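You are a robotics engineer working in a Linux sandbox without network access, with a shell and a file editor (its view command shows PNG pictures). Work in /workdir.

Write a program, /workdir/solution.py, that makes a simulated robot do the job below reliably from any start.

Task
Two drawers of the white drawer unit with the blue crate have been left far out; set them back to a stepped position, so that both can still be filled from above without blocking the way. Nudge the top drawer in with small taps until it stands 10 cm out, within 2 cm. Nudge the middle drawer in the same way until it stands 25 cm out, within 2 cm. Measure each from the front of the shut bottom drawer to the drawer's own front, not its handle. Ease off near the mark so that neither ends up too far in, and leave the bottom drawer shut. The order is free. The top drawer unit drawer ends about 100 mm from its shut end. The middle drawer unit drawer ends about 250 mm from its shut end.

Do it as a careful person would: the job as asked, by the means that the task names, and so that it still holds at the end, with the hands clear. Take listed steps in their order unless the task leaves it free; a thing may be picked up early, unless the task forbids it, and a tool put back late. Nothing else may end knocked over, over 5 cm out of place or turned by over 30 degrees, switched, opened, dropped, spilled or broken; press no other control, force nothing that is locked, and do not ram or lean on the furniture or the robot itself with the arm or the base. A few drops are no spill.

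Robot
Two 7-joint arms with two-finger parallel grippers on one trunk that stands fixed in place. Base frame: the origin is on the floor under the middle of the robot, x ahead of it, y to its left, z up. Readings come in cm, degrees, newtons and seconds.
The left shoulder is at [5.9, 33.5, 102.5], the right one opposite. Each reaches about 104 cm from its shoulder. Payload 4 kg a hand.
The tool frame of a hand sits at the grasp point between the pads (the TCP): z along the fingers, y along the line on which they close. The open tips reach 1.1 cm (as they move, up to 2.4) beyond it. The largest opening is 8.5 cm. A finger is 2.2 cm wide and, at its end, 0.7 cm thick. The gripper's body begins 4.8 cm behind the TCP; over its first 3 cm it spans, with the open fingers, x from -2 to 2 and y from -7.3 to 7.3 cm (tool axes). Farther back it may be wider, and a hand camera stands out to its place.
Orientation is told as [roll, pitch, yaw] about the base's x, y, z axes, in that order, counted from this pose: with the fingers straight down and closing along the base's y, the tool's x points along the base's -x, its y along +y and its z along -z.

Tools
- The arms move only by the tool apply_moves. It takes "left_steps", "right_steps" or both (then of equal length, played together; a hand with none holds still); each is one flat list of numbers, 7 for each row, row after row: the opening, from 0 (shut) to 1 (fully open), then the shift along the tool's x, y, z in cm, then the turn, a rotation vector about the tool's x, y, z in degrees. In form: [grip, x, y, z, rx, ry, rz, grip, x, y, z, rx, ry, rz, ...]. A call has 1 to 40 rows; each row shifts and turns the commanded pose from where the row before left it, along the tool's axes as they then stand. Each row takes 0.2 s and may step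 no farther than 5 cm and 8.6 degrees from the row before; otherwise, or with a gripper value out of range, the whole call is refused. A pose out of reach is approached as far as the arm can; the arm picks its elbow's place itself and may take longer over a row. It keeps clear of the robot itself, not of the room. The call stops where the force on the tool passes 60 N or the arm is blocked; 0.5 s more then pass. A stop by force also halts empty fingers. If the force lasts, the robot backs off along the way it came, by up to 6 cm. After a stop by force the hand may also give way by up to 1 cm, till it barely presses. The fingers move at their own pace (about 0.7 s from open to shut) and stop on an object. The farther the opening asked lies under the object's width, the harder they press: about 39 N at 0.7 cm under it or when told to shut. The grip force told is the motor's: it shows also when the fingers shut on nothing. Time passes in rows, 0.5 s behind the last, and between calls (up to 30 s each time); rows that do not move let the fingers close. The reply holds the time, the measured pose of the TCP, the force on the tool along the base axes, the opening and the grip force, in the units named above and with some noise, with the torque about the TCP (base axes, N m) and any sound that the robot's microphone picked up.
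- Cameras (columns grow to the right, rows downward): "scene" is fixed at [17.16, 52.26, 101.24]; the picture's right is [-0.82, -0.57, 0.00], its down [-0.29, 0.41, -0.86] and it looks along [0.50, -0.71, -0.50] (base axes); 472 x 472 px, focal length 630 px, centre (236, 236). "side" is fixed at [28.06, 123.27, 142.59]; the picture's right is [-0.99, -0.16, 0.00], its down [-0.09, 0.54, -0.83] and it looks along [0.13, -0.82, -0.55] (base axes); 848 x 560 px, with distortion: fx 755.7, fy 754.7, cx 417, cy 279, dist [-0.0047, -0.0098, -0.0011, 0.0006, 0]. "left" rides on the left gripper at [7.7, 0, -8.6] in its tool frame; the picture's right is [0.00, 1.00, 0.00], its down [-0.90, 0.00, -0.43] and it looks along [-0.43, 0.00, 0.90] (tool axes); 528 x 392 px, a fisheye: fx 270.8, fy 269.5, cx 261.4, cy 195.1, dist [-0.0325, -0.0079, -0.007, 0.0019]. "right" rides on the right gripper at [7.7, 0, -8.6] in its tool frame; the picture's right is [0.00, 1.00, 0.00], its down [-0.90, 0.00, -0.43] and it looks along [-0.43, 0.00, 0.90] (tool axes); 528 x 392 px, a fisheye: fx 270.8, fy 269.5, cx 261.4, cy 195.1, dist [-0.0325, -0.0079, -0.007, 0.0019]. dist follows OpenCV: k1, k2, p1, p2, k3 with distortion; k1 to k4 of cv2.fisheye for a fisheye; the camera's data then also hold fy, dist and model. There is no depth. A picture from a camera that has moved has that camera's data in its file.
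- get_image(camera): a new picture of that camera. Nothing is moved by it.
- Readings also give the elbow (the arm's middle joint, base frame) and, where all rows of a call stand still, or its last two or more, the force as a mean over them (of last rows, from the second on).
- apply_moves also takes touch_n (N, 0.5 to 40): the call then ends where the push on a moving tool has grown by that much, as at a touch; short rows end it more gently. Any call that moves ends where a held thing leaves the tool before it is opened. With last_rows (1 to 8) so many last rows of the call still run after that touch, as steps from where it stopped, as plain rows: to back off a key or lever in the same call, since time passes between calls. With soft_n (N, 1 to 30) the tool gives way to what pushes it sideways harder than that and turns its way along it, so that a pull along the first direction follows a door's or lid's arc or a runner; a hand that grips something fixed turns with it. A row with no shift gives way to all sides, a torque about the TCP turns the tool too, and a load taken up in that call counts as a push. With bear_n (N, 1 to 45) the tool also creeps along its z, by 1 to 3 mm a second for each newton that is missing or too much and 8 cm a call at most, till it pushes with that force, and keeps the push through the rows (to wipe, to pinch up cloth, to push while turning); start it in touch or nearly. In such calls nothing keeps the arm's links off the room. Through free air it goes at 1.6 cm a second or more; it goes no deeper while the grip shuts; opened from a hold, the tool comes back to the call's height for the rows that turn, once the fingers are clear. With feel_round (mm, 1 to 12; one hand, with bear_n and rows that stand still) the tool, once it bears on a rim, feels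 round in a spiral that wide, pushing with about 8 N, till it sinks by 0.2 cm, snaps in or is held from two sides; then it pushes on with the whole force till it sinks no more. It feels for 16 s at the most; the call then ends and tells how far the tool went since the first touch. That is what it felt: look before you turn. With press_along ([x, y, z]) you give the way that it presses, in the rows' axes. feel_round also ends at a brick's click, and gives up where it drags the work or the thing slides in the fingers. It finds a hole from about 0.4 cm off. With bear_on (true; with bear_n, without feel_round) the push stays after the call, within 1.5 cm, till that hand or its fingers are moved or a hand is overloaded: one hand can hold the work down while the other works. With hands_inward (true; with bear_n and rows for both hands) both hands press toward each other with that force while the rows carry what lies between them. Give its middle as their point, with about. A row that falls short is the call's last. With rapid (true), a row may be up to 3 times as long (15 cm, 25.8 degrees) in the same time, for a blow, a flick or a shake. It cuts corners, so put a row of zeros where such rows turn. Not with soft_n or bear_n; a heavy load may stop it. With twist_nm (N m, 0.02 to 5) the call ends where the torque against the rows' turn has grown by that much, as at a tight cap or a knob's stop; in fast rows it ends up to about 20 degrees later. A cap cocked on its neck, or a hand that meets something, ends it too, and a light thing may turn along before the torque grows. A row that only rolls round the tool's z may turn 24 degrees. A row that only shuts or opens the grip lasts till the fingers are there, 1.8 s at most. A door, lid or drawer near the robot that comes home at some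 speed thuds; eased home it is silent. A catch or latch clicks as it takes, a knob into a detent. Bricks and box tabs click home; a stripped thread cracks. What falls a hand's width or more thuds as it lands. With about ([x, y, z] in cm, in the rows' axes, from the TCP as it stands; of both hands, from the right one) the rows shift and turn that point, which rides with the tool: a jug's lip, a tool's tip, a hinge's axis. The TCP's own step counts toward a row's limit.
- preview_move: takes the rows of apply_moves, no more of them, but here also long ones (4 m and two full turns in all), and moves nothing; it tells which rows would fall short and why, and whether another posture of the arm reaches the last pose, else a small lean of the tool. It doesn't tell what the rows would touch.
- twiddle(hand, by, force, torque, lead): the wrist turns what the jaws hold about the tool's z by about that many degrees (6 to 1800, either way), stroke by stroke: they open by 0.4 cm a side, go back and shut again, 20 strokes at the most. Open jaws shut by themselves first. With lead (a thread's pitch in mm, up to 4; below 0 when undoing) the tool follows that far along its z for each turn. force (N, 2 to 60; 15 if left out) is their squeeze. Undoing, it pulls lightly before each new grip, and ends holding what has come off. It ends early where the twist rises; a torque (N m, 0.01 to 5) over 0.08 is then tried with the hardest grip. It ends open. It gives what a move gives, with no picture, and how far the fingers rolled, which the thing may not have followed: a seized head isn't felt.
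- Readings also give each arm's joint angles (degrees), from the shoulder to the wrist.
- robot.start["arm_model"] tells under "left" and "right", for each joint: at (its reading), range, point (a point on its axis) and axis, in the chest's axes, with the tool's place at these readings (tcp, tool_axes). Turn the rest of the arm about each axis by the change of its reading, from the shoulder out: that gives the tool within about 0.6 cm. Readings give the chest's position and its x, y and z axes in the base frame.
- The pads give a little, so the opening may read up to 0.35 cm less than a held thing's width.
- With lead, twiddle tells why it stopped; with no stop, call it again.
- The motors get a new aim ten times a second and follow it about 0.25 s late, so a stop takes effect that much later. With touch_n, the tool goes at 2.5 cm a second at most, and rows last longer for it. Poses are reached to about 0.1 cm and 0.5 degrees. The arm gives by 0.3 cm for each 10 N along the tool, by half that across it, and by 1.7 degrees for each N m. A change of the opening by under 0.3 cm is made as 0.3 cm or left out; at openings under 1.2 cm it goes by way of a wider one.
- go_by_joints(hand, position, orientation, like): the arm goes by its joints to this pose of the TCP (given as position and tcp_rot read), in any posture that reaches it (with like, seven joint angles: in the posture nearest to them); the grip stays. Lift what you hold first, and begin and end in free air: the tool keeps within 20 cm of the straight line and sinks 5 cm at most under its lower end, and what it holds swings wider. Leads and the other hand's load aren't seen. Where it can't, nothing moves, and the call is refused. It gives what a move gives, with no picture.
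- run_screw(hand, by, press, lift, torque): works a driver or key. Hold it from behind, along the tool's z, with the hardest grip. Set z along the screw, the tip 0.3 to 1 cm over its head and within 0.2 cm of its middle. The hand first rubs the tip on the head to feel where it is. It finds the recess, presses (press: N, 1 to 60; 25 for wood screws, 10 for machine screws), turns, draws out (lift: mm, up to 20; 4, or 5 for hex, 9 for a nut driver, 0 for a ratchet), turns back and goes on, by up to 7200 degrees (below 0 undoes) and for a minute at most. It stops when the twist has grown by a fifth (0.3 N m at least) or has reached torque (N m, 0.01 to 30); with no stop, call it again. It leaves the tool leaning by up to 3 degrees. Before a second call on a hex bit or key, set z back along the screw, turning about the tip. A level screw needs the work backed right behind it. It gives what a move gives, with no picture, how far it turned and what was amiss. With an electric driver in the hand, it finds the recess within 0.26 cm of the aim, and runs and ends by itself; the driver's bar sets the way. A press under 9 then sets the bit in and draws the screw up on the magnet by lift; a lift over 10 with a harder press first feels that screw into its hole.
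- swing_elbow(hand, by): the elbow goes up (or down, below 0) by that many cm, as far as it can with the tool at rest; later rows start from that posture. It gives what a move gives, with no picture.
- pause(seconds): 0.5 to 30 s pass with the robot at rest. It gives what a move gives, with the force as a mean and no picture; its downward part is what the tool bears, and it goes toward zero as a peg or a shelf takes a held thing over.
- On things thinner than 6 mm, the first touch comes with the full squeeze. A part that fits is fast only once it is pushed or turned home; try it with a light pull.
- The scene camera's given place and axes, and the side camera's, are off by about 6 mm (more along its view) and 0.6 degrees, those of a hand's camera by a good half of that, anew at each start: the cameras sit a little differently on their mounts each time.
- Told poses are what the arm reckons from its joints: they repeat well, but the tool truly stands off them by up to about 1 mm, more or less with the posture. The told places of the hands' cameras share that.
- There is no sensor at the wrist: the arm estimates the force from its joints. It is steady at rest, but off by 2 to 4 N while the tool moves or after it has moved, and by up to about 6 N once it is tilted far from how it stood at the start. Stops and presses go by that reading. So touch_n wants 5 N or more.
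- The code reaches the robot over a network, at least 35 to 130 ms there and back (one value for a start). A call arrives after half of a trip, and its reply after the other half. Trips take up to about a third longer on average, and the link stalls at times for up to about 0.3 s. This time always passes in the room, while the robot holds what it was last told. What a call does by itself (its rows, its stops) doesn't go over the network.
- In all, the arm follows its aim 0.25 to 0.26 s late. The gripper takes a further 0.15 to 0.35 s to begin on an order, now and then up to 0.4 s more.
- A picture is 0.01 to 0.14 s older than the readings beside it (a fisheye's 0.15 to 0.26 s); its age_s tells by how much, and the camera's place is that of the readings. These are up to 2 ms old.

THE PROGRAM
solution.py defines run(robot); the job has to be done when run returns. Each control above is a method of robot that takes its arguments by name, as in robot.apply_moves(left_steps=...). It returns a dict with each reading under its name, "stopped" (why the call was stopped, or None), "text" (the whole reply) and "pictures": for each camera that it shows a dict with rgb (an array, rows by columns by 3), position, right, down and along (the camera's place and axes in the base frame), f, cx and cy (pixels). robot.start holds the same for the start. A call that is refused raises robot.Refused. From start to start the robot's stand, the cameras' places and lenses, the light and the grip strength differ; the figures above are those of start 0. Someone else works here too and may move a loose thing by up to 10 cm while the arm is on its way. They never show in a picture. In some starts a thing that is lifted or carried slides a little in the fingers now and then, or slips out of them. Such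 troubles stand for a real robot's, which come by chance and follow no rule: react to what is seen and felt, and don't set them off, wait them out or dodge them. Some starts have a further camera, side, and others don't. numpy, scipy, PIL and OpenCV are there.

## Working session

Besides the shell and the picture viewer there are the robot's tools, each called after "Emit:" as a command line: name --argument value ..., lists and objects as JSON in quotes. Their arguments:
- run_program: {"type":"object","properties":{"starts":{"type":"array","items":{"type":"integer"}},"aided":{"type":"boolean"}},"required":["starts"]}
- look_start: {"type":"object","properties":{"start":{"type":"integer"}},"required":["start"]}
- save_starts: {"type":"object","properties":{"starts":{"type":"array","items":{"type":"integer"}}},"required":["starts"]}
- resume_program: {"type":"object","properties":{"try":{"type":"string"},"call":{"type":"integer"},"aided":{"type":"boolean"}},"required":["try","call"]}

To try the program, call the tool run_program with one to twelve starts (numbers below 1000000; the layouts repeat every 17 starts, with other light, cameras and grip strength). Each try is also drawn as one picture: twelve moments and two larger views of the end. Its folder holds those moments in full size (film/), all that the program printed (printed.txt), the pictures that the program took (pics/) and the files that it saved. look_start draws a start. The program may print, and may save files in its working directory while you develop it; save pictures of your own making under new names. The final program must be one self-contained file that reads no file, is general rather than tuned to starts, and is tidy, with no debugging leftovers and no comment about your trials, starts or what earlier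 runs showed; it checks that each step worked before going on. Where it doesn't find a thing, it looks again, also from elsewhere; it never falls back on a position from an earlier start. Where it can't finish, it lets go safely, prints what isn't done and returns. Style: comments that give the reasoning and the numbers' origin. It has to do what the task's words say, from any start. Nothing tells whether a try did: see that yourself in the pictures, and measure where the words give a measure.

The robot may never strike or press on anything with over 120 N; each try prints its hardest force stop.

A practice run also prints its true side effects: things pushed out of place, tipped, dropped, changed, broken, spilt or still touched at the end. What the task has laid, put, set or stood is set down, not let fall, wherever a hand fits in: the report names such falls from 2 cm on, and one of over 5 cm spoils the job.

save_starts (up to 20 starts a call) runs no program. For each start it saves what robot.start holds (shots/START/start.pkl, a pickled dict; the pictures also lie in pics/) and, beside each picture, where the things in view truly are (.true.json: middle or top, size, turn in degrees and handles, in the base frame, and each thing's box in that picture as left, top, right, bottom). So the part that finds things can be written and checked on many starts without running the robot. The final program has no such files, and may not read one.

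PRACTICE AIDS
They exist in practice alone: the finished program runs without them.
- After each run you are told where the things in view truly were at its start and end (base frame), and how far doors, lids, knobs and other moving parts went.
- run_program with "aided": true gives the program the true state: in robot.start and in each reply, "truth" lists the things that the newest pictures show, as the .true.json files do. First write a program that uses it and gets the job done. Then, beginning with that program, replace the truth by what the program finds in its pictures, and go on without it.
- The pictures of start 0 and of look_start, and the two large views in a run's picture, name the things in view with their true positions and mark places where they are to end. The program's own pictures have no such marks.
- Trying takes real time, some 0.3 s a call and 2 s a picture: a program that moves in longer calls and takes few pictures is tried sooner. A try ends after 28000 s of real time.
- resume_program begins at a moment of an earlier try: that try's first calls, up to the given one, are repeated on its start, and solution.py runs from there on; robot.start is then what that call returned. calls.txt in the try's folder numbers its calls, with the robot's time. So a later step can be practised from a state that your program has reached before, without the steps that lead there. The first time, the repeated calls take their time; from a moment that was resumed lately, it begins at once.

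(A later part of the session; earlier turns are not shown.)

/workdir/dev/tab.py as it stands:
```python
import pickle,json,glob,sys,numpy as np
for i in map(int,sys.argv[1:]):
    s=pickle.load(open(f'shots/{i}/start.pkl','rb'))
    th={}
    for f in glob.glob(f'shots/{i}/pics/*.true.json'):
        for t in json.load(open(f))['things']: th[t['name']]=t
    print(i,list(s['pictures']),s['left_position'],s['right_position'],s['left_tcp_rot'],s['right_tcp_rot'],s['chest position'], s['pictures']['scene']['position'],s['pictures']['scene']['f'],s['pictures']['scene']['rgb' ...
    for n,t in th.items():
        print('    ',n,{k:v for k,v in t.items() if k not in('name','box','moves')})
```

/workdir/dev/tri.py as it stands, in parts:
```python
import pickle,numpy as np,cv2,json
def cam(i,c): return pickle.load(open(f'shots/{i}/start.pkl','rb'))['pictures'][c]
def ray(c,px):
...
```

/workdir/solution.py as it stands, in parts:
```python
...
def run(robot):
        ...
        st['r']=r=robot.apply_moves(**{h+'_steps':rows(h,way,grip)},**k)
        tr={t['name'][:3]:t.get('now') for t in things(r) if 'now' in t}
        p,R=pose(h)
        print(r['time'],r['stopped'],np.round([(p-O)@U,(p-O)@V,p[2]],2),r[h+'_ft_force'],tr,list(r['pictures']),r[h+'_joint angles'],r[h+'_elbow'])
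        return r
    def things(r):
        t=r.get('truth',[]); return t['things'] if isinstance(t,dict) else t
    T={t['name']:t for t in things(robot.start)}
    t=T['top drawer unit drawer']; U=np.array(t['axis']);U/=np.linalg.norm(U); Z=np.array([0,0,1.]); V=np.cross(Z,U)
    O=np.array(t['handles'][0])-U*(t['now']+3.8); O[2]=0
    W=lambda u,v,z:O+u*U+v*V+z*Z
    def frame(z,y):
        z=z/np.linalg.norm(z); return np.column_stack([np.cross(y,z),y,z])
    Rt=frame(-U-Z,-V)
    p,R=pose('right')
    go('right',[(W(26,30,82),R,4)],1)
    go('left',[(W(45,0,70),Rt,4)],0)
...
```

```bash
cd /workdir; ls runs/003_start1 runs/003_start1/*/ | head -60; cat runs/003_start1/printed.txt | head -90; head -c 1500 runs/003_start1/calls.txt
```

```text
runs/003_start1:
calls.txt
film
film.png
pics
printed.txt
solution.py

runs/003_start1/film/:
00_0s.png
01_6s.png
02_12s.png
03_12s.png
04_19s.png
05_24s.png
06_33s.png
07_40s.png
08_46s.png
09_46s.png
10_52s.png
11_55s.png

runs/003_start1/pics/:
000_left.json
000_left.png
000_right.json
000_right.png
000_scene.json
000_scene.png
000_side.json
000_side.png
1.3 None [25.97 30.07 82.03] [0.0, 1.0, -0.8] {'top': 30.0, 'mid': 40.0} [] [-6.0, 36.5, -29.4, 109.2, 26.5, 41.0, 141.0] [30.6, -36.18, 136.49]
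4.2 None [ 4.502e+01 -2.000e-02  7.006e+01] [-0.3, 2.6, 3.4] {'top': 30.0, 'mid': 40.0} [] [28.7, 63.5, 25.7, 126.3, 40.4, -63.9, 162.1] [39.4, 15.4, 121.02]
time: 4.2
left_position: [54.28, 12.15, 70.06]
left_tcp_rot: [0.2, -44.8, -45.1]
left_ft_force: [-0.3, 2.6, 3.4]
left_moment: [0.04, -0.01, -0.12]
left_gripper_width: 0.0
left_grasp_force: 32.1
left_joint angles: [28.7, 63.5, 25.7, 126.3, 40.4, -63.9, 162.1]
left_elbow: [39.4, 15.4, 121.02]
right_position: [46.5, -22.56, 82.01]
right_tcp_rot: [0.0, 0.0, 0.0]
right_ft_force: [-1.1, 1.6, 0.2]
right_moment: [-0.17, -0.14, -0.03]
right_gripper_width: 8.52
right_grasp_force: 0.1
right_joint angles: [-5.9, 36.6, -29.4, 109.1, 26.5, 41.1, 140.9]
right_elbow: [30.6, -36.2, 136.4]
left joints allow a turn about the tool's z of: [100.0, -360.0]
chest position: [-0.01, 0.01, 102.49]
chest axes: [[1.0, 0.0, 0.0], [0.0, 1.0, 0.0], [0.0, 0.0, 1.0]]
6.0 None [36.87  0.07 54.9 ] [0.4, 0.7, 2.2] {'top': 30.0, 'mid': 40.0} [] [33.6, 85.1, 23.0, 101.2, 29.9, -59.2, 155.7] [41.29, 10.29, 105.81]
8.8 stopped in row 6 (left hand): the force on the tool changed by as much as was asked; the commanded pose now lies on the row's line, as far along as the tool got [3.239e+01 4.000e-02 5.509e+01] [-1.0, 3.1, 0.7] {'top': 29.84, 'mid': 40.0} [] [34.6, 84.4, 22.4, 94.1, 31.6, -51.9, 151.3] [40.81, 9.72, 106.31]
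time: 8.8
left_position: [63.17, 3.17, 55.09]
left_tcp_rot: [0.0, -45.0, -45.0]
left_ft_force: [-1.0, 3.1, 0.7]
left_moment: [-0.32, -0.42, -0.12]
left_gripper_width: 0.0
left_grasp_force: 31.7
left_joint angles: [34.6, 84.4, 22.4, 94.1, 31.6, -51.9, 151.3]
left_elbow: [40.81, 9.72, 106.31]
right_position: [46.5, -22.56, 82.0]
right_tcp_rot: [0.0, 0.0, 0.0]
right_ft_force: [-0.8, 2.0, 0.6]
right_moment: [-0.24, -0.11, -0.06]
right_gripper_width: 8.52
right_grasp_force: 0.1
right_joint angles: [-5.9, 36.6, -29.4, 109.1, 26.5, 41.1, 141.0]
right_elbow: [30.68, -36.22, 136.41]
left joints allow a turn about the tool's z of: [90.0, -360.0]
chest position: [-0.01, 0.01, 102.49]
chest axes: [[1.0, 0.0, 0.0], [0.0, 1.0, 0.0], [0.0, 0.0, 1.0]]
stopped in row 6 (left hand): the force on the tool changed by as much as was asked; the commanded pose now lies on the row's line, as far along as the tool got
aim 29 1
10.5 None [ 3.107e+01 -1.000e-02  5.494e+01] [-0.5, 0.6, 1.4] {'top': 27.05, 'mid': 40.0} [] [34.8, 84.7, 22.3, 91.6, 32.2, -49.8, 149.9] [40.69, 9.49, 106.09]
aim 27 1
12.4 None [29.02 -0.07 54.98] [2.0, 1.1, 1.9] {'top': 24.98, 'mid': 40.0} [] [35.1, 84.8, 21.9, 87.9, 33.5, -46.4, 147.5] [40.71, 9.4, 106.09]
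aim 25 2
14.0 None [2.702e+01 1.000e-02 5.504e+01] [0.0, 0.9, 1.4] {'top': 22.92, 'mid': 40.0} [] [35.2, 85.1, 21.6, 84.1, 35.0, -43.2, 145.2] [40.6, 9.32, 105.9]
aim 23 2
16.1 None [25.    0.06 54.91] [2.3, 1.9, 1.6] {'top': 21.0, 'mid': 40.0} [] [35.3, 85.6, 21.0, 80.0, 36.7, -40.0, 142.7] [40.6, 9.19, 105.51]
aim 21 4
17.3 None [ 2.292e+01 -4.000e-02  5.514e+01] [0.7, 1.0, 2.1] {'top': 19.09, 'mid': 40.0} [] [34.4, 85.9, 19.4, 75.7, 39.3, -36.2, 140.7] [41.02, 9.72, 105.28]
aim 20 1
18.6 None [ 2.204e+01 -5.000e-02  5.500e+01] [0.5, 0.5, 1.6] {'top': 18.07, 'mid': 40.0} [] [34.3, 86.4, 19.1, 73.5, 40.5, -34.7, 139.2] [41.0, 9.8, 104.91]
aim 19 1
20.4 None [2.104e+01 3.000e-02 5.491e+01] [0.8, 2.0, 0.6] {'top': 16.82, 'mid': 40.0} [] [34.3, 86.9, 18.7, 71.2, 41.9, -33.0, 137.5] [41.11, 9.81, 104.6]
aim 18 0.5
22.6 None [1.985e+01 1.000e-02 5.505e+01] [0.9, 1.6, 2.5] {'top': 15.84, 'mid': 40.0} [] [34.0, 87.2, 18.2, 68.5, 43.9, -31.2, 135.5] [41.21, 9.99, 104.3]
aim 17.5 0.5
24.4 None [1.956e+01 4.000e-02 5.501e+01] [-0.7, 1.3, 1.5] {'top': 15.46, 'mid': 40.0} [] [34.0, 87.4, 18.1, 67.8, 44.5, -30.6, 134.7] [41.19, 10.0, 104.2]
aim 17.0 0.5
26.4 None [ 1.906e+01 -4.000e-02  5.495e+01] [-0.3, 2.0, 0.6] {'top': 14.9, 'mid': 40.0} [] [33.3, 87.7, 16.9, 66.3, 45.7, -29.3, 134.5] [41.49, 10.4, 104.0]
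28.7 None [15.27 -0.11 54.84] [-4.8, 5.2, 1.9] {'top': 12.79, 'mid': 40.0} [] [31.5, 90.1, 12.9, 55.5, 58.2, -21.9, 123.8] [42.2, 11.5, 102.2]
time: 28.7
left_position: [75.38, -8.82, 54.84]
left_tcp_rot: [-0.1, -44.8, -44.9]
left_ft_force: [-4.8, 5.2, 1.9]
left_moment: [-0.25, -0.53, -0.08]
left_gripper_width: 0.0
left_grasp_force: 31.9
left_joint angles: [31.5, 90.1, 12.9, 55.5, 58.2, -21.9, 123.8]
left_elbow: [42.2, 11.5, 102.2]
right_position: [46.5, -22.56, 82.01]
right_tcp_rot: [0.0, 0.0, 0.0]
right_ft_force: [-1.5, 1.6, -1.0]
right_moment: [-0.22, -0.21, -0.03]
right_gripper_width: 8.52
right_grasp_force: 0.1
right_joint angles: [-5.9, 36.6, -29.4, 109.1, 26.5, 41.1, 140.9]
right_elbow: [30.68, -36.22, 136.41]
left joints allow a turn about the tool's z of: [120.0, -360.0]
chest position: [-0.01, 0.01, 102.49]
chest axes: [[1.0, 0.0, 0.0001], [0.0, 1.0, 0.0], [-0.0001, 0.0, 1.0]]
every row is in reach
every row is in reach
every row is in reach
33.5 None [46.77  0.08 41.18] [-0.1, 3.7, 2.2] {'top': 12.78, 'mid': 40.0} [] [37.0, 109.6, 29.7, 95.0, 18.0, -75.7, 153.2] [38.01, 9.69, 88.1]
1 1.3 s apply_moves
2 4.2 s apply_moves
3 6.0 s apply_moves
4 8.8 s apply_moves
5 10.5 s apply_moves
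6 12.4 s apply_moves
7 14.0 s apply_moves
8 16.1 s apply_moves
9 17.3 s apply_moves
10 18.6 s apply_moves
11 20.4 s apply_moves
12 22.6 s apply_moves
13 24.4 s apply_moves
14 26.4 s apply_moves
15 28.7 s apply_moves
16 28.8 s preview_move
17 28.9 s preview_move
18 28.9 s preview_move
19 33.5 s apply_moves
20 35.8 s apply_moves
21 38.1 s apply_moves
22 39.6 s apply_moves
23 41.2 s apply_moves
24 42.6 s apply_moves
25 44.2 s apply_moves
26 45.5 s apply_moves
27 47.9 s apply_moves
28 49.9 s apply_moves
29 51.6 s apply_moves
30 55.4 s apply_moves
```

View /workdir/runs/003_start1/film.png

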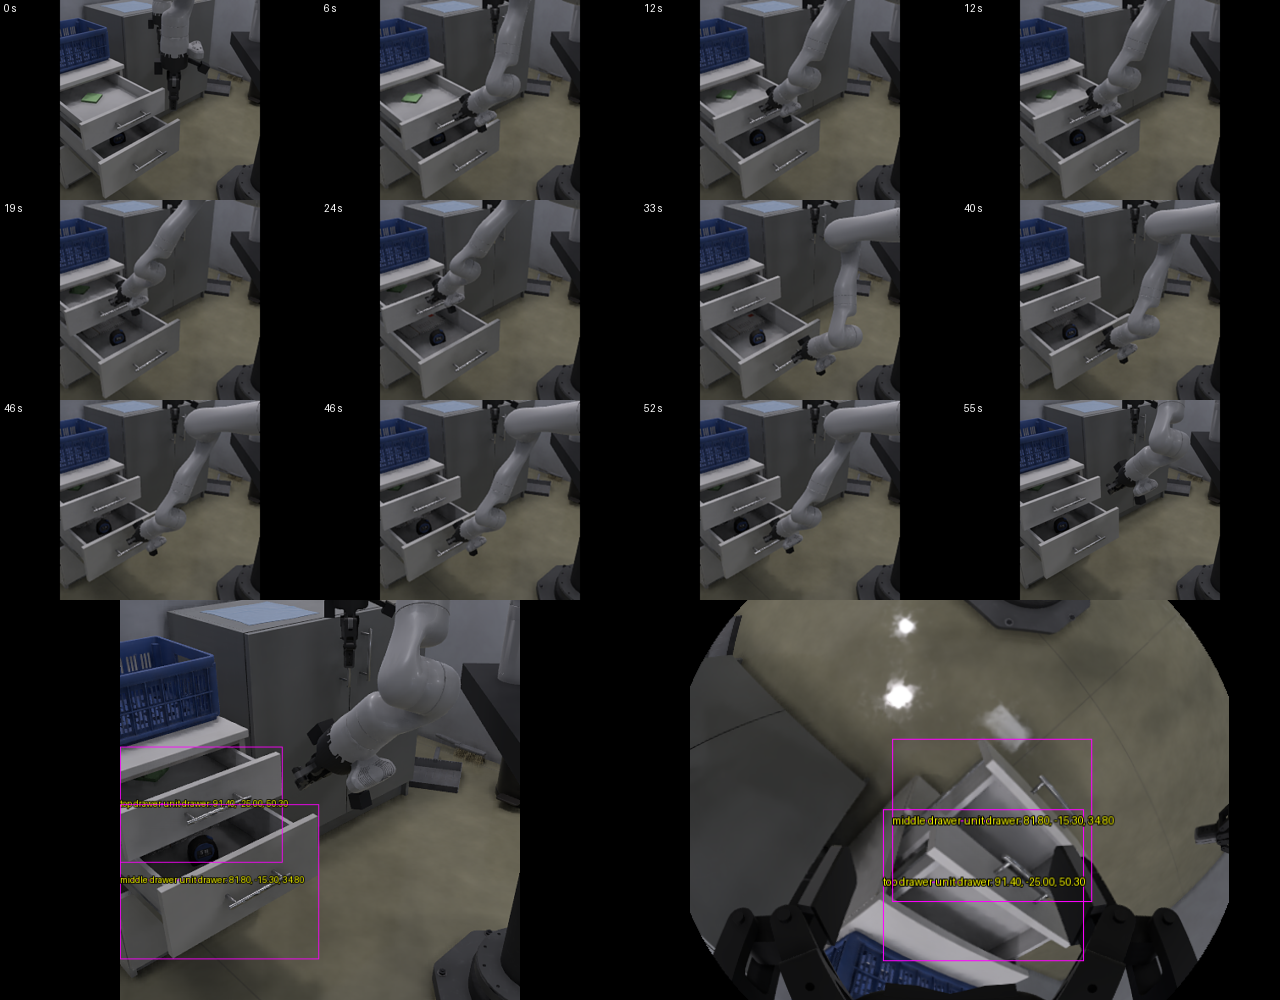

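Emit:
save_starts --starts '[17,18,19,20,21,22,23,24,25,26,27,28,29,30,31,32,33,34,35,36]'

```text
shots/17: start.pkl, pics/000_scene.true.json, pics/000_right.true.json, pics/000_left.true.json, pics/000_side.true.json
shots/18: start.pkl, pics/000_scene.true.json, pics/000_right.true.json, pics/000_left.true.json, pics/000_side.true.json
shots/19: start.pkl, pics/000_scene.true.json, pics/000_right.true.json, pics/000_left.true.json, pics/000_side.true.json
shots/20: start.pkl, pics/000_scene.true.json, pics/000_right.true.json, pics/000_left.true.json, pics/000_side.true.json
shots/21: start.pkl, pics/000_scene.true.json, pics/000_right.true.json, pics/000_left.true.json, pics/000_side.true.json
shots/22: start.pkl, pics/000_scene.true.json, pics/000_right.true.json, pics/000_left.true.json, pics/000_side.true.json
shots/23: start.pkl, pics/000_scene.true.json, pics/000_right.true.json, pics/000_left.true.json, pics/000_side.true.json
shots/24: start.pkl, pics/000_scene.true.json, pics/000_right.true.json, pics/000_left.true.json, pics/000_side.true.json
shots/25: start.pkl, pics/000_scene.true.json, pics/000_right.true.json, pics/000_left.true.json, pics/000_side.true.json
shots/26: start.pkl, pics/000_scene.true.json, pics/000_right.true.json, pics/000_left.true.json, pics/000_side.true.json
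shots/27: start.pkl, pics/000_scene.true.json, pics/000_right.true.json, pics/000_left.true.json, pics/000_side.true.json
shots/28: start.pkl, pics/000_scene.true.json, pics/000_right.true.json, pics/000_left.true.json, pics/000_side.true.json
shots/29: start.pkl, pics/000_scene.true.json, pics/000_right.true.json, pics/000_left.true.json, pics/000_side.true.json
shots/30: start.pkl, pics/000_scene.true.json, pics/000_right.true.json, pics/000_left.true.json, pics/000_side.true.json
shots/31: start.pkl, pics/000_scene.true.json, pics/000_right.true.json, pics/000_left.true.json, pics/000_side.true.json
shots/32: start.pkl, pics/000_scene.true.json, pics/000_right.true.json, pics/000_left.true.json, pics/000_side.true.json
shots/33: start.pkl, pics/000_scene.true.json, pics/000_right.true.json, pics/000_left.true.json, pics/000_side.true.json
shots/34: start.pkl, pics/000_scene.true.json, pics/000_right.true.json, pics/000_left.true.json, pics/000_side.true.json
shots/35: start.pkl, pics/000_scene.true.json, pics/000_right.true.json, pics/000_left.true.json, pics/000_side.true.json
shots/36: start.pkl, pics/000_scene.true.json, pics/000_right.true.json, pics/000_left.true.json, pics/000_side.true.json
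```

```bash
cd /workdir; cat > dev/calib.py <<'E'
"""bundle-adjust the unit's board dimensions over many starts, and list how reliable each edge is"""
import pickle,json,glob,numpy as np,cv2,sys
from scipy.spatial.transform import Rotation as Rot
from scipy.ndimage import map_coordinates
from scipy.optimize import least_squares
U=np.array([-1,1,0])/2**.5; V=np.array([-1,-1,0])/2**.5; Z=np.array([0,0,1.])
A=np.array([U,V,Z])
def load(i):
    s=pickle.load(open(f'shots/{i}/start.pkl','rb'))
    th={}
    for f in glob.glob(f'shots/{i}/pics/*.true.json'):
        for t in json.load(open(f))['things']: th[t['name']]=t
    h=np.array(th['top drawer unit drawer']['handles'][0]); h[2]=0
    return s,h
def project(c,P,slip):
    R=np.array([c['right'],c['down'],c['along']])
    q=Rot.from_rotvec(np.radians(slip[:3])).apply((P-c['position'])@R.T)+slip[3:]
    x,y=q[:,0]/q[:,2],q[:,1]/q[:,2]; d=c.get('dist')
    if c.get('model')=='fisheye':
        r=np.hypot(q[:,0],q[:,1])+1e-9; t=np.arctan2(r,q[:,2]); k=t*(1+d[0]*t**2+d[1]*t**4+d[2]*t**6+d[3]*t**8)/r
        x,y=q[:,0]*k,q[:,1]*k
    elif d is not None:
        r2=x*x+y*y;k=1+d[0]*r2+d[1]*r2**2+d[4]*r2**3
        x,y=x*k+2*d[2]*x*y+d[3]*(r2+2*x*x),y*k+d[2]*(r2+2*y*y)+2*d[3]*x*y
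    return np.c_[c['f']*x+c['cx'],c.get('fy',c['f'])*y+c['cy']]
D0=dict(hu=3.8,bu=0,bw=21,bz=60,bz0=58.1,fw=20.8,T=1.8,t1=57.6,t0=46.1,m1=45.7,m0=28.2,b1=27.8,b0=4.3,bo=0,so=18,si=16.8,ts=56.2,ms=44.0,mo=40.,cw=21,cu=-2)
def boxes(d):
    B={'board':[-57,d['bu'],-d['bw'],d['bw'],d['bz0'],d['bz']],'carc':[-57,d['cu'],-d['cw'],d['cw'],0,d['bz0']]}
    for n,o,z0,z1 in(('top',30,d['t0'],d['t1']),('mid',d['mo'],d['m0'],d['m1']),('bot',d['bo'],d['b0'],d['b1'])):
        B[n]=[o-d['T'],o,-d['fw'],d['fw'],z0,z1]
    for n,o,z0,z1 in(('top',30,48,d['ts']),('mid',d['mo'],30,d['ms'])):
        B[n+'box']=[-3,o-d['T'],-d['so'],d['so'],z0,z1]
    B['crate']=[-40,-10,-20,20,60,77]
    return B
def edges(d):
    B=boxes(d);E={}
    for n in('board','top','mid','bot'):
        u0,u1,v0,v1,z0,z1=B[n]
        if n=='board':u0=-9
        E[n+' front top']=((u1,v0,z1),(u1,v1,z1),(-1,0,0),20)
        if n!='board':E[n+' back top']=((u0,v0,z1),(u0,v1,z1),(1,0,0),20)
        E[n+' front bottom']=((u1,v0,z0),(u1,v1,z0),(0,0,1),20)
        for s,v in((1,v0),(-1,v1)):
            k='L' if s==1 else 'R'
            E[n+' end top'+k]=((u0,v,z1),(u1,v,z1),(0,s,0),4 if n=='board' else 1)
            if n!='board':
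                E[n+' vert front'+k]=((u1,v,z0),(u1,v,z1),(0,s,0),7)
                E[n+' vert back'+k]=((u0,v,z0),(u0,v,z1),(1,0,0),7)
    for n in('top','mid'):
        u0,u1,v0,v1,z0,z1=B[n+'box']
        for s in(1,-1):
            k='L' if s==1 else 'R'
            E[n+' side out'+k]=((0,-s*d['so'],z1),(u1-1,-s*d['so'],z1),(0,s,0),12)
            E[n+' side in'+k]=((0,-s*d['si'],z1),(u1-1,-s*d['si'],z1),(0,-s,0),12)
    return E
def samples(d):
    P=[];T=[];N=[];nm=[]
    for n,(a,b,w,k) in edges(d).items():
        a,b=np.array(a,float),np.array(b,float);t=(np.arange(k)+.5)/k
        P+=list(a+t[:,None]*(b-a));T+=[(b-a)/np.linalg.norm(b-a)]*k;N+=[w]*k;nm+=[n]*k
    return np.array(P),np.array(T),np.array(N,float),np.array(nm)
def hidden(P,eye,B):
    h=np.zeros(len(P),bool);dd=eye-P
    for b in B.values():
        b=np.array(b,float).reshape(3,2);lo,hi=b[:,0]+.03,b[:,1]-.03
        t0,t1=(lo-P)/dd,(hi-P)/dd
        a,c=np.minimum(t0,t1).max(1),np.maximum(t0,t1).min(1)
        h|=(a<c)&(c>0)&(a<1)
    return h
def world(P,h,d): return h+(P-[30+d['hu'],0,0])@A
def match(c,h,d,slip,rad):
    P,T,N,nm=samples(d); W=world(P,h,d)
    p=project(c,W,slip);t=project(c,W+.1*T@A,slip)-p;t/=np.linalg.norm(t,axis=1)[:,None]
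    n=np.c_[-t[:,1],t[:,0]];n*=np.sign(((project(c,W+.1*N@A,slip)-p)*n).sum(1))[:,None]
    eye=(c['position']-h)@A.T+[30+d['hu'],0,0]
    H,Wd=c['L'].shape
    ok=~hidden(P,eye,boxes(d))&(p[:,0]>4)&(p[:,1]>4)&(p[:,0]<Wd-5)&(p[:,1]<H-5)
    s=np.arange(-rad,rad+.01,.25)
    q=p[:,None,None]+s[None,:,None,None]*n[:,None,None]+np.arange(-2,3)[None,None,:,None]*t[:,None,None]
    g=sum(map_coordinates(c[k],[q[...,1],q[...,0]],order=1).mean(2)*n[:,j,None] for j,k in enumerate(('gx','gy')))
    dark=map_coordinates(c['dark'],[p[:,1],p[:,0]],order=0)>0
    ok&=~dark
    return P,p,n,nm,ok,s,g
data=[]
for i in range(0,17):
    s,h=load(i)
    for k,c in s['pictures'].items():
        gr=c['rgb'].astype(np.float32).mean(2)
        c['L']=L=cv2.GaussianBlur(np.log(gr+10),(0,0),.6)
        c['gx']=cv2.Sobel(L,-1,1,0)/8;c['gy']=cv2.Sobel(L,-1,0,1)/8
        c['dark']=cv2.dilate((cv2.blur(gr,(5,5))<.28*np.percentile(gr,90)).astype(np.uint8),np.ones((7,7)))
        data.append([i,k,c,h,np.zeros(6)])
d=dict(D0)
GOOD=lambda n:('top' in n.split(' ',1)[1] or 'side' in n or 'front bottom' in n)
def pick(c,h,d,slip,rad):
    P,p,n,nm,ok,s,g=match(c,h,d,slip,rad)
    pk=np.zeros_like(g,bool);pk[:,1:-1]=(g[:,1:-1]>g[:,2:])&(g[:,1:-1]>=g[:,:-2])&(g[:,1:-1]>.02)
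    sc=np.where(pk,np.minimum(g,.1)*np.exp(-.5*(s/rad*1.3)**2),0);j=sc.argmax(1)
    ok&=(sc.max(1)>0)&np.array([GOOD(a) for a in nm])
    return ok,(p+s[j,None]*n)[ok],n[ok]
def sig(k): return np.array([.2]*3+[.2]*3) if k in('left','right') else np.array([.35]*3+[.35]*3)
for row in data:
    i,k,c,h,slip=row
    for rad in(14,10,7,5,4,3,2):
        if k in('left','right') and rad>7: continue
        ok,q,n=pick(c,h,d,slip,rad);W=world(samples(d)[0],h,d)[ok]
        slip=least_squares(lambda x:np.r_[((project(c,W,x)-q)*n).sum(1)/(rad/4),x/sig(k)/2],slip,loss='cauchy').x
    row[4]=slip
keys=[k for k in d if k not in('cw','cu')]
for it,rad in enumerate((4,3,2.5,2,2,1.5,1.5)):
    Hs=np.eye(len(keys))*1.;bs=np.zeros(len(keys));st=[];rs=[]
    Pd=[samples(d)[0]-[30+d['hu'],0,0]]+[samples({**d,k:d[k]+.01})[0]-[30+d['hu']+.01*(k=='hu'),0,0] for k in keys]
    for row in data:
        i,k,c,h,slip=row
        ok,q,n=pick(c,h,d,slip,rad)
        f=lambda P,x:((project(c,h+P[ok]@A,x)-q)*n).sum(1)
        r=f(Pd[0],slip);w=1/(1+(r/.7)**2)/1.**2;rs+=list(r)
        Jd=np.array([(f(P,slip)-r)/.01 for P in Pd[1:]]).T;Jc=np.array([(f(Pd[0],slip+e*.01)-r)/.01 for e in np.eye(6)]).T
        Hc=Jc.T@(w[:,None]*Jc)+np.diag(1/sig(k)**2);bc=Jc.T@(w*r)+slip/sig(k)**2;X=Jd.T@(w[:,None]*Jc)
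        Hs+=Jd.T@(w[:,None]*Jd)-X@np.linalg.solve(Hc,X.T);bs+=Jd.T@(w*r)-X@np.linalg.solve(Hc,bc);st.append((Hc,bc,X))
    dx=-np.linalg.solve(Hs,bs)
    for k,e in zip(keys,dx):d[k]+=e
    for row,(Hc,bc,X) in zip(data,st):row[4]=row[4]-np.linalg.solve(Hc,bc+X.T@dx)
    print(rad,np.median(np.abs(rs)).round(2),{k:round(float(v),2) for k,v in d.items()})
for k in('scene','side','left','right'):
    S=np.array([r[4] for r in data if r[1]==k]);print(k,S.mean(0).round(2),S.std(0).round(2))
stat={}
for i,k,c,h,slip in data:
    P,p,n,nm,ok,s,g=match(c,h,d,slip,.75)
    v=g[np.arange(len(g)),np.abs(g).argmax(1)]
    for a,b in zip(nm[ok],v[ok]):stat.setdefault(a,{}).setdefault(k,[]).append(b)
    if i in(0,5,13):
        im=cv2.resize(c['rgb'][:,:,::-1],None,fx=2,fy=2,interpolation=cv2.INTER_CUBIC)
        for a,b in zip(p[ok],v[ok]):cv2.circle(im,tuple(np.round(a*2+.5).astype(int)),1,(0,255,0) if b>.02 else (0,0,255) if b<-.02 else (0,255,255),-1)
        cv2.imwrite(f'dev/cal_{i}_{k}.png',im)
for a,dd in stat.items():
    print(f'{a:22s}',' | '.join(f"{k:5s} n{len(dd[k]):4d} +{np.mean(np.array(dd[k])>.02):.2f} -{np.mean(np.array(dd[k])<-.02):.2f} {np.median(dd[k]):6.3f}" for k in('scene','side','left','right') if k in dd))
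E
time python3 dev/calib.py
```

```text
4 0.25 {'hu': 3.79, 'bu': -0.03, 'bw': 20.97, 'bz': 59.92, 'bz0': 57.95, 'fw': 20.82, 'T': 1.78, 't1': 57.47, 't0': 45.98, 'm1': 45.6, 'm0': 28.13, 'b1': 27.67, 'b0': 4.23, 'bo': -0.02, 'so': 17.92, 'si': 16.71, 'ts': 55.56, 'ms': 43.37, 'mo': 39.99, 'cw': 21.0, 'cu': -2.0}
3 0.25 {'hu': 3.79, 'bu': -0.03, 'bw': 20.98, 'bz': 59.93, 'bz0': 57.96, 'fw': 20.85, 'T': 1.77, 't1': 57.48, 't0': 45.99, 'm1': 45.62, 'm0': 28.14, 'b1': 27.67, 'b0': 4.25, 'bo': -0.03, 'so': 17.86, 'si': 16.64, 'ts': 55.17, 'ms': 42.91, 'mo': 39.98, 'cw': 21.0, 'cu': -2.0}
2.5 0.25 {'hu': 3.8, 'bu': -0.03, 'bw': 20.99, 'bz': 59.92, 'bz0': 57.95, 'fw': 20.86, 'T': 1.77, 't1': 57.47, 't0': 45.98, 'm1': 45.6, 'm0': 28.13, 'b1': 27.64, 'b0': 4.21, 'bo': -0.05, 'so': 17.8, 'si': 16.58, 'ts': 54.88, 'ms': 42.55, 'mo': 39.98, 'cw': 21.0, 'cu': -2.0}
2 0.25 {'hu': 3.81, 'bu': -0.02, 'bw': 20.99, 'bz': 59.92, 'bz0': 57.95, 'fw': 20.85, 'T': 1.77, 't1': 57.46, 't0': 45.97, 'm1': 45.58, 'm0': 28.1, 'b1': 27.62, 'b0': 4.2, 'bo': -0.05, 'so': 17.79, 'si': 16.56, 'ts': 54.84, 'ms': 42.47, 'mo': 39.97, 'cw': 21.0, 'cu': -2.0}
2 0.25 {'hu': 3.82, 'bu': -0.02, 'bw': 20.99, 'bz': 59.92, 'bz0': 57.96, 'fw': 20.85, 'T': 1.77, 't1': 57.46, 't0': 45.97, 'm1': 45.58, 'm0': 28.1, 'b1': 27.61, 'b0': 4.19, 'bo': -0.06, 'so': 17.79, 'si': 16.55, 'ts': 54.84, 'ms': 42.46, 'mo': 39.97, 'cw': 21.0, 'cu': -2.0}
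1.5 0.25 {'hu': 3.82, 'bu': -0.02, 'bw': 20.99, 'bz': 59.92, 'bz0': 57.96, 'fw': 20.85, 'T': 1.77, 't1': 57.46, 't0': 45.96, 'm1': 45.57, 'm0': 28.1, 'b1': 27.61, 'b0': 4.19, 'bo': -0.06, 'so': 17.79, 'si': 16.55, 'ts': 54.83, 'ms': 42.46, 'mo': 39.97, 'cw': 21.0, 'cu': -2.0}
1.5 0.25 {'hu': 3.82, 'bu': -0.02, 'bw': 20.99, 'bz': 59.92, 'bz0': 57.96, 'fw': 20.85, 'T': 1.77, 't1': 57.46, 't0': 45.97, 'm1': 45.57, 'm0': 28.1, 'b1': 27.61, 'b0': 4.19, 'bo': -0.06, 'so': 17.79, 'si': 16.55, 'ts': 54.83, 'ms': 42.46, 'mo': 39.97, 'cw': 21.0, 'cu': -2.0}
scene [ 0.11 -0.05 -0.09 -0.06 -0.03 -0.03] [0.29 0.32 0.36 0.18 0.25 0.4 ]
side [ 0.02 -0.07 -0.1  -0.08  0.02  0.01] [0.19 0.16 0.16 0.09 0.14 0.27]
left [ 0.04 -0.04  0.04 -0.07 -0.06  0.08] [0.12 0.19 0.13 0.17 0.19 0.33]
right [ 0.05 -0.03 -0.01 -0.08 -0.09 -0.16] [0.16 0.13 0.23 0.18 0.19 0.36]
board front top        scene n 251 +0.99 -0.00  0.180 | side  n 316 +0.89 -0.03  0.155 | left  n 152 +0.99 -0.00  0.144 | right n 222 +0.99 -0.01  0.128
board front bottom     scene n 250 +0.99 -0.00  0.191 | side  n 305 +0.90 -0.01  0.196 | left  n 157 +0.99 -0.00  0.134 | right n 208 +1.00 -0.00  0.233
board end topL         scene n  20 +1.00 -0.00  0.260 | side  n  64 +1.00 -0.00  0.187 | left  n   3 +1.00 -0.00  0.197 | right n  11 +1.00 -0.00  0.210
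board end topR         scene n  57 +0.96 -0.00  0.541 | side  n  55 +0.89 -0.00  0.471 | left  n  16 +1.00 -0.00  0.450 | right n  21 +1.00 -0.00  0.177
top front top          scene n 311 +0.99 -0.00  0.251 | side  n 304 +0.93 -0.01  0.224 | left  n 300 +0.99 -0.00  0.197 | right n 326 +1.00 -0.00  0.191
top back top           scene n 309 +0.95 -0.00  0.068 | side  n 309 +0.88 -0.04  0.056 | left  n 293 +0.91 -0.00  0.056 | right n 293 +1.00 -0.00  0.077
top front bottom       scene n 196 +0.91 -0.06  0.252 | side  n 192 +0.88 -0.09  0.230 | left  n 309 +0.85 -0.09  0.153 | right n  99 +0.97 -0.01  0.108
top end topL           scene n  13 +1.00 -0.00  0.307 | side  n  17 +1.00 -0.00  0.247 | left  n  15 +1.00 -0.00  0.228 | right n  11 +1.00 -0.00  0.212
top vert frontL        scene n  92 +0.95 -0.04  0.061 | side  n 118 +0.77 -0.04  0.036 | left  n 118 +0.99 -0.00  0.066 | right n  38 +0.79 -0.21  0.085
top end topR           scene n  16 +0.94 -0.00  0.359 | side  n  15 +0.67 -0.07  0.331 | left  n  15 +1.00 -0.00  0.335 | right n  17 +1.00 -0.00  0.164
top vert frontR        scene n 111 +0.87 -0.01  0.207 | side  n  96 +0.78 -0.02  0.167 | left  n 116 +0.85 -0.05  0.091 | right n 119 +0.72 -0.17  0.047
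mid front top          scene n 330 +1.00 -0.00  0.238 | side  n 330 +0.98 -0.00  0.215 | left  n 340 +1.00 -0.00  0.185 | right n 340 +0.99 -0.01  0.184
mid back top           scene n 274 +1.00 -0.00  0.369 | side  n 264 +0.98 -0.00  0.366 | left  n 338 +1.00 -0.00  0.243 | right n 340 +0.99 -0.01  0.156
mid front bottom       scene n 274 +0.71 -0.15  0.052 | side  n 325 +0.64 -0.14  0.046 | left  n 340 +0.66 -0.25  0.051
mid end topL           scene n  14 +1.00 -0.00  0.304 | side  n  16 +1.00 -0.00  0.240 | left  n  17 +1.00 -0.00  0.213 | right n  17 +1.00 -0.00  0.184
mid vert frontL        scene n  70 +0.87 -0.06  0.057 | side  n 109 +0.81 -0.01  0.037 | left  n 119 +0.98 -0.00  0.059
mid end topR           scene n  17 +0.94 -0.06  0.258 | side  n  17 +0.94 -0.00  0.204 | left  n  17 +1.00 -0.00  0.172 | right n  16 +1.00 -0.00  0.161
mid vert frontR        scene n 118 +0.14 -0.53 -0.025 | side  n 115 +0.04 -0.66 -0.034 | left  n 119 +0.05 -0.65 -0.031 | right n 118 +0.69 -0.03  0.035
top side outL          scene n 129 +1.00 -0.00  0.290 | side  n 168 +0.99 -0.01  0.232 | left  n 113 +1.00 -0.00  0.212 | right n  96 +1.00 -0.00  0.191
top side inL           scene n 140 +0.86 -0.02  0.065 | side  n 162 +0.83 -0.01  0.071 | left  n 108 +0.98 -0.00  0.086 | right n 100 +1.00 -0.00  0.120
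top side outR          scene n 165 +0.92 -0.01  0.455 | side  n 167 +0.73 -0.03  0.356 | left  n 159 +1.00 -0.00  0.379 | right n 198 +1.00 -0.00  0.193
top side inR           scene n 178 +0.92 -0.01  0.186 | side  n 173 +0.77 -0.03  0.158 | left  n 166 +1.00 -0.00  0.153 | right n 201 +0.90 -0.01  0.047
mid side outL          scene n 100 +0.85 -0.08  0.069 | side  n 138 +0.78 -0.08  0.047 | left  n  55 +0.93 -0.05  0.141 | right n  26 +1.00 -0.00  0.082
mid side inL           scene n  57 +1.00 -0.00  0.323 | side  n  81 +1.00 -0.00  0.306 | left  n  51 +1.00 -0.00  0.211 | right n  26 +0.88 -0.12  0.172
mid side inR           scene n  49 +1.00 -0.00  0.223 | side  n  45 +0.91 -0.00  0.195 | left  n  51 +1.00 -0.00  0.179 | right n 122 +1.00 -0.00  0.215
top vert backL         scene n  60 +0.88 -0.03  0.061 | side  n  90 +0.91 -0.02  0.061 | left  n   7 +1.00 -0.00  0.159 | right n  25 +1.00 -0.00  0.120
top vert backR         right n 119 +0.65 -0.08  0.025
mid vert backL         scene n  55 +0.98 -0.02  0.148 | side  n  95 +1.00 -0.00  0.156 | left  n   7 +1.00 -0.00  0.088 | right n  36 +0.94 -0.03  0.089
mid vert backR         right n 119 +0.45 -0.07  0.017
bot front top          scene n  12 +0.92 -0.00  0.083 | side  n  30 +0.87 -0.03  0.077 | right n  34 +0.91 -0.00  0.077
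bot back top           scene n   7 +1.00 -0.00  0.151 | side  n  21 +1.00 -0.00  0.161 | left  n   2 +1.00 -0.00  0.077 | right n  28 +1.00 -0.00  0.134
bot front bottom       scene n  11 +1.00 -0.00  0.205 | side  n  27 +1.00 -0.00  0.157 | right n  65 +0.98 -0.00  0.125
bot end topR           right n  17 +1.00 -0.00  0.110
bot vert frontR        side  n   3 +0.00 -0.00 -0.003 | right n 119 +0.29 -0.49 -0.018
bot vert backR         right n 119 +0.62 -0.24  0.029
mid side outR          scene n  39 +0.95 -0.05  0.118 | side  n  39 +0.90 -0.03  0.159 | left  n  51 +0.92 -0.02  0.092 | right n 180 +0.97 -0.01  0.092
bot end topL           scene n   5 +1.00 -0.00  0.126 | side  n  15 +1.00 -0.00  0.099 | left  n   3 +1.00 -0.00  0.163
bot vert frontL        scene n  48 +0.44 -0.33  0.014 | side  n 107 +0.60 -0.21  0.030 | left  n   7 +1.00 -0.00  0.163
bot vert backL         scene n  45 +0.76 -0.22  0.098 | side  n 105 +0.79 -0.18  0.060 | left  n   7 +1.00 -0.00  0.161
real	0m9.092s
user	0m8.731s
sys	0m0.444s
```

```bash
cd /workdir; python3 -c "
import cv2,numpy as np
a=[cv2.imread(f'dev/cal_13_{k}.png') for k in ('left','right')]
b=[cv2.imread(f'dev/cal_5_{k}.png') for k in ('left','right')]
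cv2.imwrite('dev/c1.png',np.vstack([np.hstack(a),np.hstack(b)]))
"; python3 dev/tab.py $(seq 17 36) | grep -v -e sticky -e tape -e middle -e crate | cut -c1-200
```

```text
17 ['scene', 'right', 'left', 'side'] [48.66, 24.16, 78.13] [50.86, -19.16, 77.31] [-0.1, 0.0, 0.0] [0.0, 0.0, -0.1] [-0.01, 0.01, 102.48] [ 15.67  49.24 102.56] 648.4 (472, 472, 3)
     top drawer unit drawer {'centre': [75.7, -16.3, 50.3], 'handles': [[58.7, 0.7, 51.6]], 'axis': [-0.71, 0.71, 0.0], 'now': 30.0, 'shut_open': [0.0, 45.5]}
18 ['scene', 'right', 'left', 'side'] [48.34, 24.9, 76.8] [51.62, -17.1, 80.58] [0.0, 0.0, 0.0] [0.0, -0.1, 0.0] [0.01, -0.0, 102.49] [ 49.94 118.1  152.4 ] 648.4 (472, 472, 3)
     top drawer unit drawer {'centre': [79.2, -12.8, 50.3], 'handles': [[62.2, 4.2, 51.6]], 'axis': [-0.71, 0.71, 0.0], 'now': 30.0, 'shut_open': [0.0, 45.5]}
19 ['scene', 'right', 'left', 'side'] [54.76, 25.16, 75.53] [52.41, -14.4, 78.13] [-0.1, -0.1, 0.2] [0.0, 0.0, 0.0] [0.01, -0.0, 102.48] [  0.29  73.01 126.03] 648.4 (472, 472, 3)
     top drawer unit drawer {'centre': [75.7, -9.2, 50.3], 'handles': [[58.7, 7.8, 51.6]], 'axis': [-0.71, 0.71, 0.0], 'now': 30.0, 'shut_open': [0.0, 45.5]}
20 ['scene', 'right', 'left', 'side'] [49.42, 22.62, 76.41] [53.37, -24.4, 80.12] [0.0, -0.1, -0.4] [0.0, -0.1, -0.1] [0.02, 0.01, 102.47] [ -1.93  71.38 120.85] 648.4 (472, 472, 3)
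     top drawer unit drawer {'centre': [75.7, -16.3, 50.3], 'handles': [[58.7, 0.7, 51.6]], 'axis': [-0.71, 0.71, 0.0], 'now': 30.0, 'shut_open': [0.0, 45.5]}
21 ['scene', 'right', 'left', 'side'] [52.12, 30.05, 76.83] [53.09, -24.79, 71.52] [0.0, 0.0, 0.0] [0.0, 0.0, 0.0] [0.01, 0.0, 102.46] [ 18.8   54.16 104.35] 648.4 (472, 472, 3)
     top drawer unit drawer {'centre': [79.2, -12.8, 50.3], 'handles': [[62.2, 4.2, 51.6]], 'axis': [-0.71, 0.71, 0.0], 'now': 30.0, 'shut_open': [0.0, 45.5]}
22 ['scene', 'right', 'left', 'side'] [49.33, 22.81, 80.96] [51.25, -18.1, 72.64] [0.0, 0.0, 0.0] [0.1, -0.1, 0.0] [-0.03, -0.01, 102.46] [48.77 67.34 96.77] 557.9 (472, 472, 3)
     top drawer unit drawer {'centre': [75.7, -9.2, 50.3], 'handles': [[58.7, 7.8, 51.6]], 'axis': [-0.71, 0.71, 0.0], 'now': 30.0, 'shut_open': [0.0, 45.5]}
23 ['scene', 'right', 'left', 'side'] [52.26, 15.21, 73.58] [47.84, -25.83, 77.59] [0.0, 0.0, 0.2] [0.0, 0.0, 0.0] [-0.0, 0.01, 102.46] [  6.79 103.4  155.65] 648.4 (472, 472, 3)
     top drawer unit drawer {'centre': [75.7, -16.3, 50.3], 'handles': [[58.7, 0.7, 51.6]], 'axis': [-0.71, 0.71, 0.0], 'now': 30.0, 'shut_open': [0.0, 45.5]}
24 ['scene', 'right', 'left', 'side'] [51.49, 17.36, 70.5] [50.14, -20.99, 70.28] [0.0, 0.0, 0.0] [0.0, 0.0, 0.0] [0.01, -0.02, 102.48] [ 37.52 113.32 155.19] 648.4 (472, 472, 3)
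     top drawer unit drawer {'centre': [79.2, -12.8, 50.3], 'handles': [[62.2, 4.2, 51.6]], 'axis': [-0.71, 0.71, 0.0], 'now': 30.0, 'shut_open': [0.0, 45.5]}
25 ['scene', 'right', 'left', 'side'] [49.49, 22.39, 73.74] [50.14, -20.95, 77.32] [0.0, 0.0, 0.0] [0.0, 0.0, 0.0] [-0.0, 0.0, 102.5] [ 45.67  73.58 142.69] 648.4 (472, 472, 3)
     top drawer unit drawer {'centre': [75.7, -9.2, 50.3], 'handles': [[58.7, 7.8, 51.6]], 'axis': [-0.71, 0.71, 0.0], 'now': 30.0, 'shut_open': [0.0, 45.5]}
26 ['scene', 'right', 'left', 'side'] [51.02, 18.46, 71.5] [53.68, -27.78, 72.27] [0.0, 0.1, 0.0] [0.0, 0.0, 0.0] [-0.01, 0.01, 102.48] [ 48.93  86.3  123.91] 648.4 (472, 472, 3)
     top drawer unit drawer {'centre': [75.7, -16.3, 50.3], 'handles': [[58.7, 0.7, 51.6]], 'axis': [-0.71, 0.71, 0.0], 'now': 30.0, 'shut_open': [0.0, 45.5]}
27 ['scene', 'right', 'left', 'side'] [50.8, 19.24, 75.44] [48.73, -24.14, 71.52] [0.0, 0.1, 0.1] [0.0, -0.1, 0.0] [0.01, -0.0, 102.48] [ -2.72  99.69 155.92] 648.4 (472, 472, 3)
     top drawer unit drawer {'centre': [79.2, -12.8, 50.3], 'handles': [[62.2, 4.2, 51.6]], 'axis': [-0.71, 0.71, 0.0], 'now': 30.0, 'shut_open': [0.0, 45.5]}
28 ['scene', 'right', 'left', 'side'] [48.33, 24.9, 80.16] [57.37, -13.03, 76.45] [0.0, 0.0, 0.0] [0.0, 0.2, 0.0] [0.01, 0.01, 102.49] [ 27.41 112.05 159.5 ] 648.4 (472, 472, 3)
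     top drawer unit drawer {'centre': [75.7, -9.2, 50.3], 'handles': [[58.7, 7.8, 51.6]], 'axis': [-0.71, 0.71, 0.0], 'now': 30.0, 'shut_open': [0.0, 45.5]}
29 ['scene', 'right', 'left', 'side'] [51.46, 17.42, 71.66] [49.12, -23.32, 77.2] [0.0, 0.0, 0.0] [0.0, -0.1, -0.1] [0.01, -0.02, 102.48] [25.78 56.85 97.34] 648.4 (472, 472, 3)
     top drawer unit drawer {'centre': [75.7, -16.3, 50.3], 'handles': [[58.7, 0.7, 51.6]], 'axis': [-0.71, 0.71, 0.0], 'now': 30.0, 'shut_open': [0.0, 45.5]}
30 ['scene', 'right', 'left', 'side'] [47.83, 25.83, 74.55] [56.63, -21.08, 70.72] [0.0, 0.0, 0.0] [0.0, -0.1, -0.2] [-0.01, 0.0, 102.49] [ 50.04  86.67 127.11] 648.4 (472, 472, 3)
     top drawer unit drawer {'centre': [79.2, -12.8, 50.3], 'handles': [[62.2, 4.2, 51.6]], 'axis': [-0.71, 0.71, 0.0], 'now': 30.0, 'shut_open': [0.0, 45.5]}
31 ['scene', 'right', 'left', 'side'] [56.47, 24.56, 81.19] [52.22, -15.05, 75.2] [0.0, 0.0, 0.1] [0.0, 0.0, 0.0] [0.02, 0.01, 102.49] [26.42 64.39 94.8 ] 637.0 (472, 472, 3)
     top drawer unit drawer {'centre': [75.7, -9.2, 50.3], 'handles': [[58.7, 7.8, 51.6]], 'axis': [-0.71, 0.71, 0.0], 'now': 30.0, 'shut_open': [0.0, 45.5]}
32 ['scene', 'right', 'left', 'side'] [62.47, 29.48, 81.22] [50.67, -19.68, 80.26] [0.0, 0.0, 0.0] [0.0, -0.1, -0.1] [0.0, 0.0, 102.47] [52.98 70.83 99.79] 613.0 (472, 472, 3)
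     top drawer unit drawer {'centre': [79.2, -12.8, 50.3], 'handles': [[62.2, 4.2, 51.6]], 'axis': [-0.71, 0.71, 0.0], 'now': 30.0, 'shut_open': [0.0, 45.5]}
33 ['scene', 'right', 'left', 'side'] [47.47, 26.41, 73.57] [50.77, -19.47, 77.12] [0.0, 0.0, 0.0] [0.0, -0.1, 0.0] [-0.01, 0.01, 102.48] [13.55 54.28 98.89] 648.4 (472, 472, 3)
     top drawer unit drawer {'centre': [75.7, -9.2, 50.3], 'handles': [[58.7, 7.8, 51.6]], 'axis': [-0.71, 0.71, 0.0], 'now': 30.0, 'shut_open': [0.0, 45.5]}
34 ['scene', 'right', 'left', 'side'] [50.88, 19.16, 70.61] [50.92, -18.96, 72.31] [0.0, 0.0, 0.0] [0.0, 0.0, 0.0] [-0.01, 0.0, 102.47] [ 84.11  59.79 144.72] 648.4 (472, 472, 3)
     top drawer unit drawer {'centre': [75.7, -16.3, 50.3], 'handles': [[58.7, 0.7, 51.6]], 'axis': [-0.71, 0.71, 0.0], 'now': 30.0, 'shut_open': [0.0, 45.5]}
35 ['scene', 'right', 'left', 'side'] [52.87, 27.86, 75.54] [54.23, -23.33, 79.59] [0.0, -0.1, 0.0] [-0.1, 0.1, 0.0] [-0.01, 0.01, 102.5] [ 50.66 101.38 171.86] 648.4 (472, 472, 3)
     top drawer unit drawer {'centre': [79.2, -12.8, 50.3], 'handles': [[62.2, 4.2, 51.6]], 'axis': [-0.71, 0.71, 0.0], 'now': 30.0, 'shut_open': [0.0, 45.5]}
36 ['scene', 'right', 'left', 'side'] [46.64, 27.91, 75.28] [52.03, -15.54, 78.21] [0.0, 0.0, 0.0] [0.0, 0.0, 0.0] [-0.02, -0.01, 102.49] [ 9.89 51.54 97.97] 648.4 (472, 472, 3)
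     top drawer unit drawer {'centre': [75.7, -9.2, 50.3], 'handles': [[58.7, 7.8, 51.6]], 'axis': [-0.71, 0.71, 0.0], 'now': 30.0, 'shut_open': [0.0, 45.5]}
```

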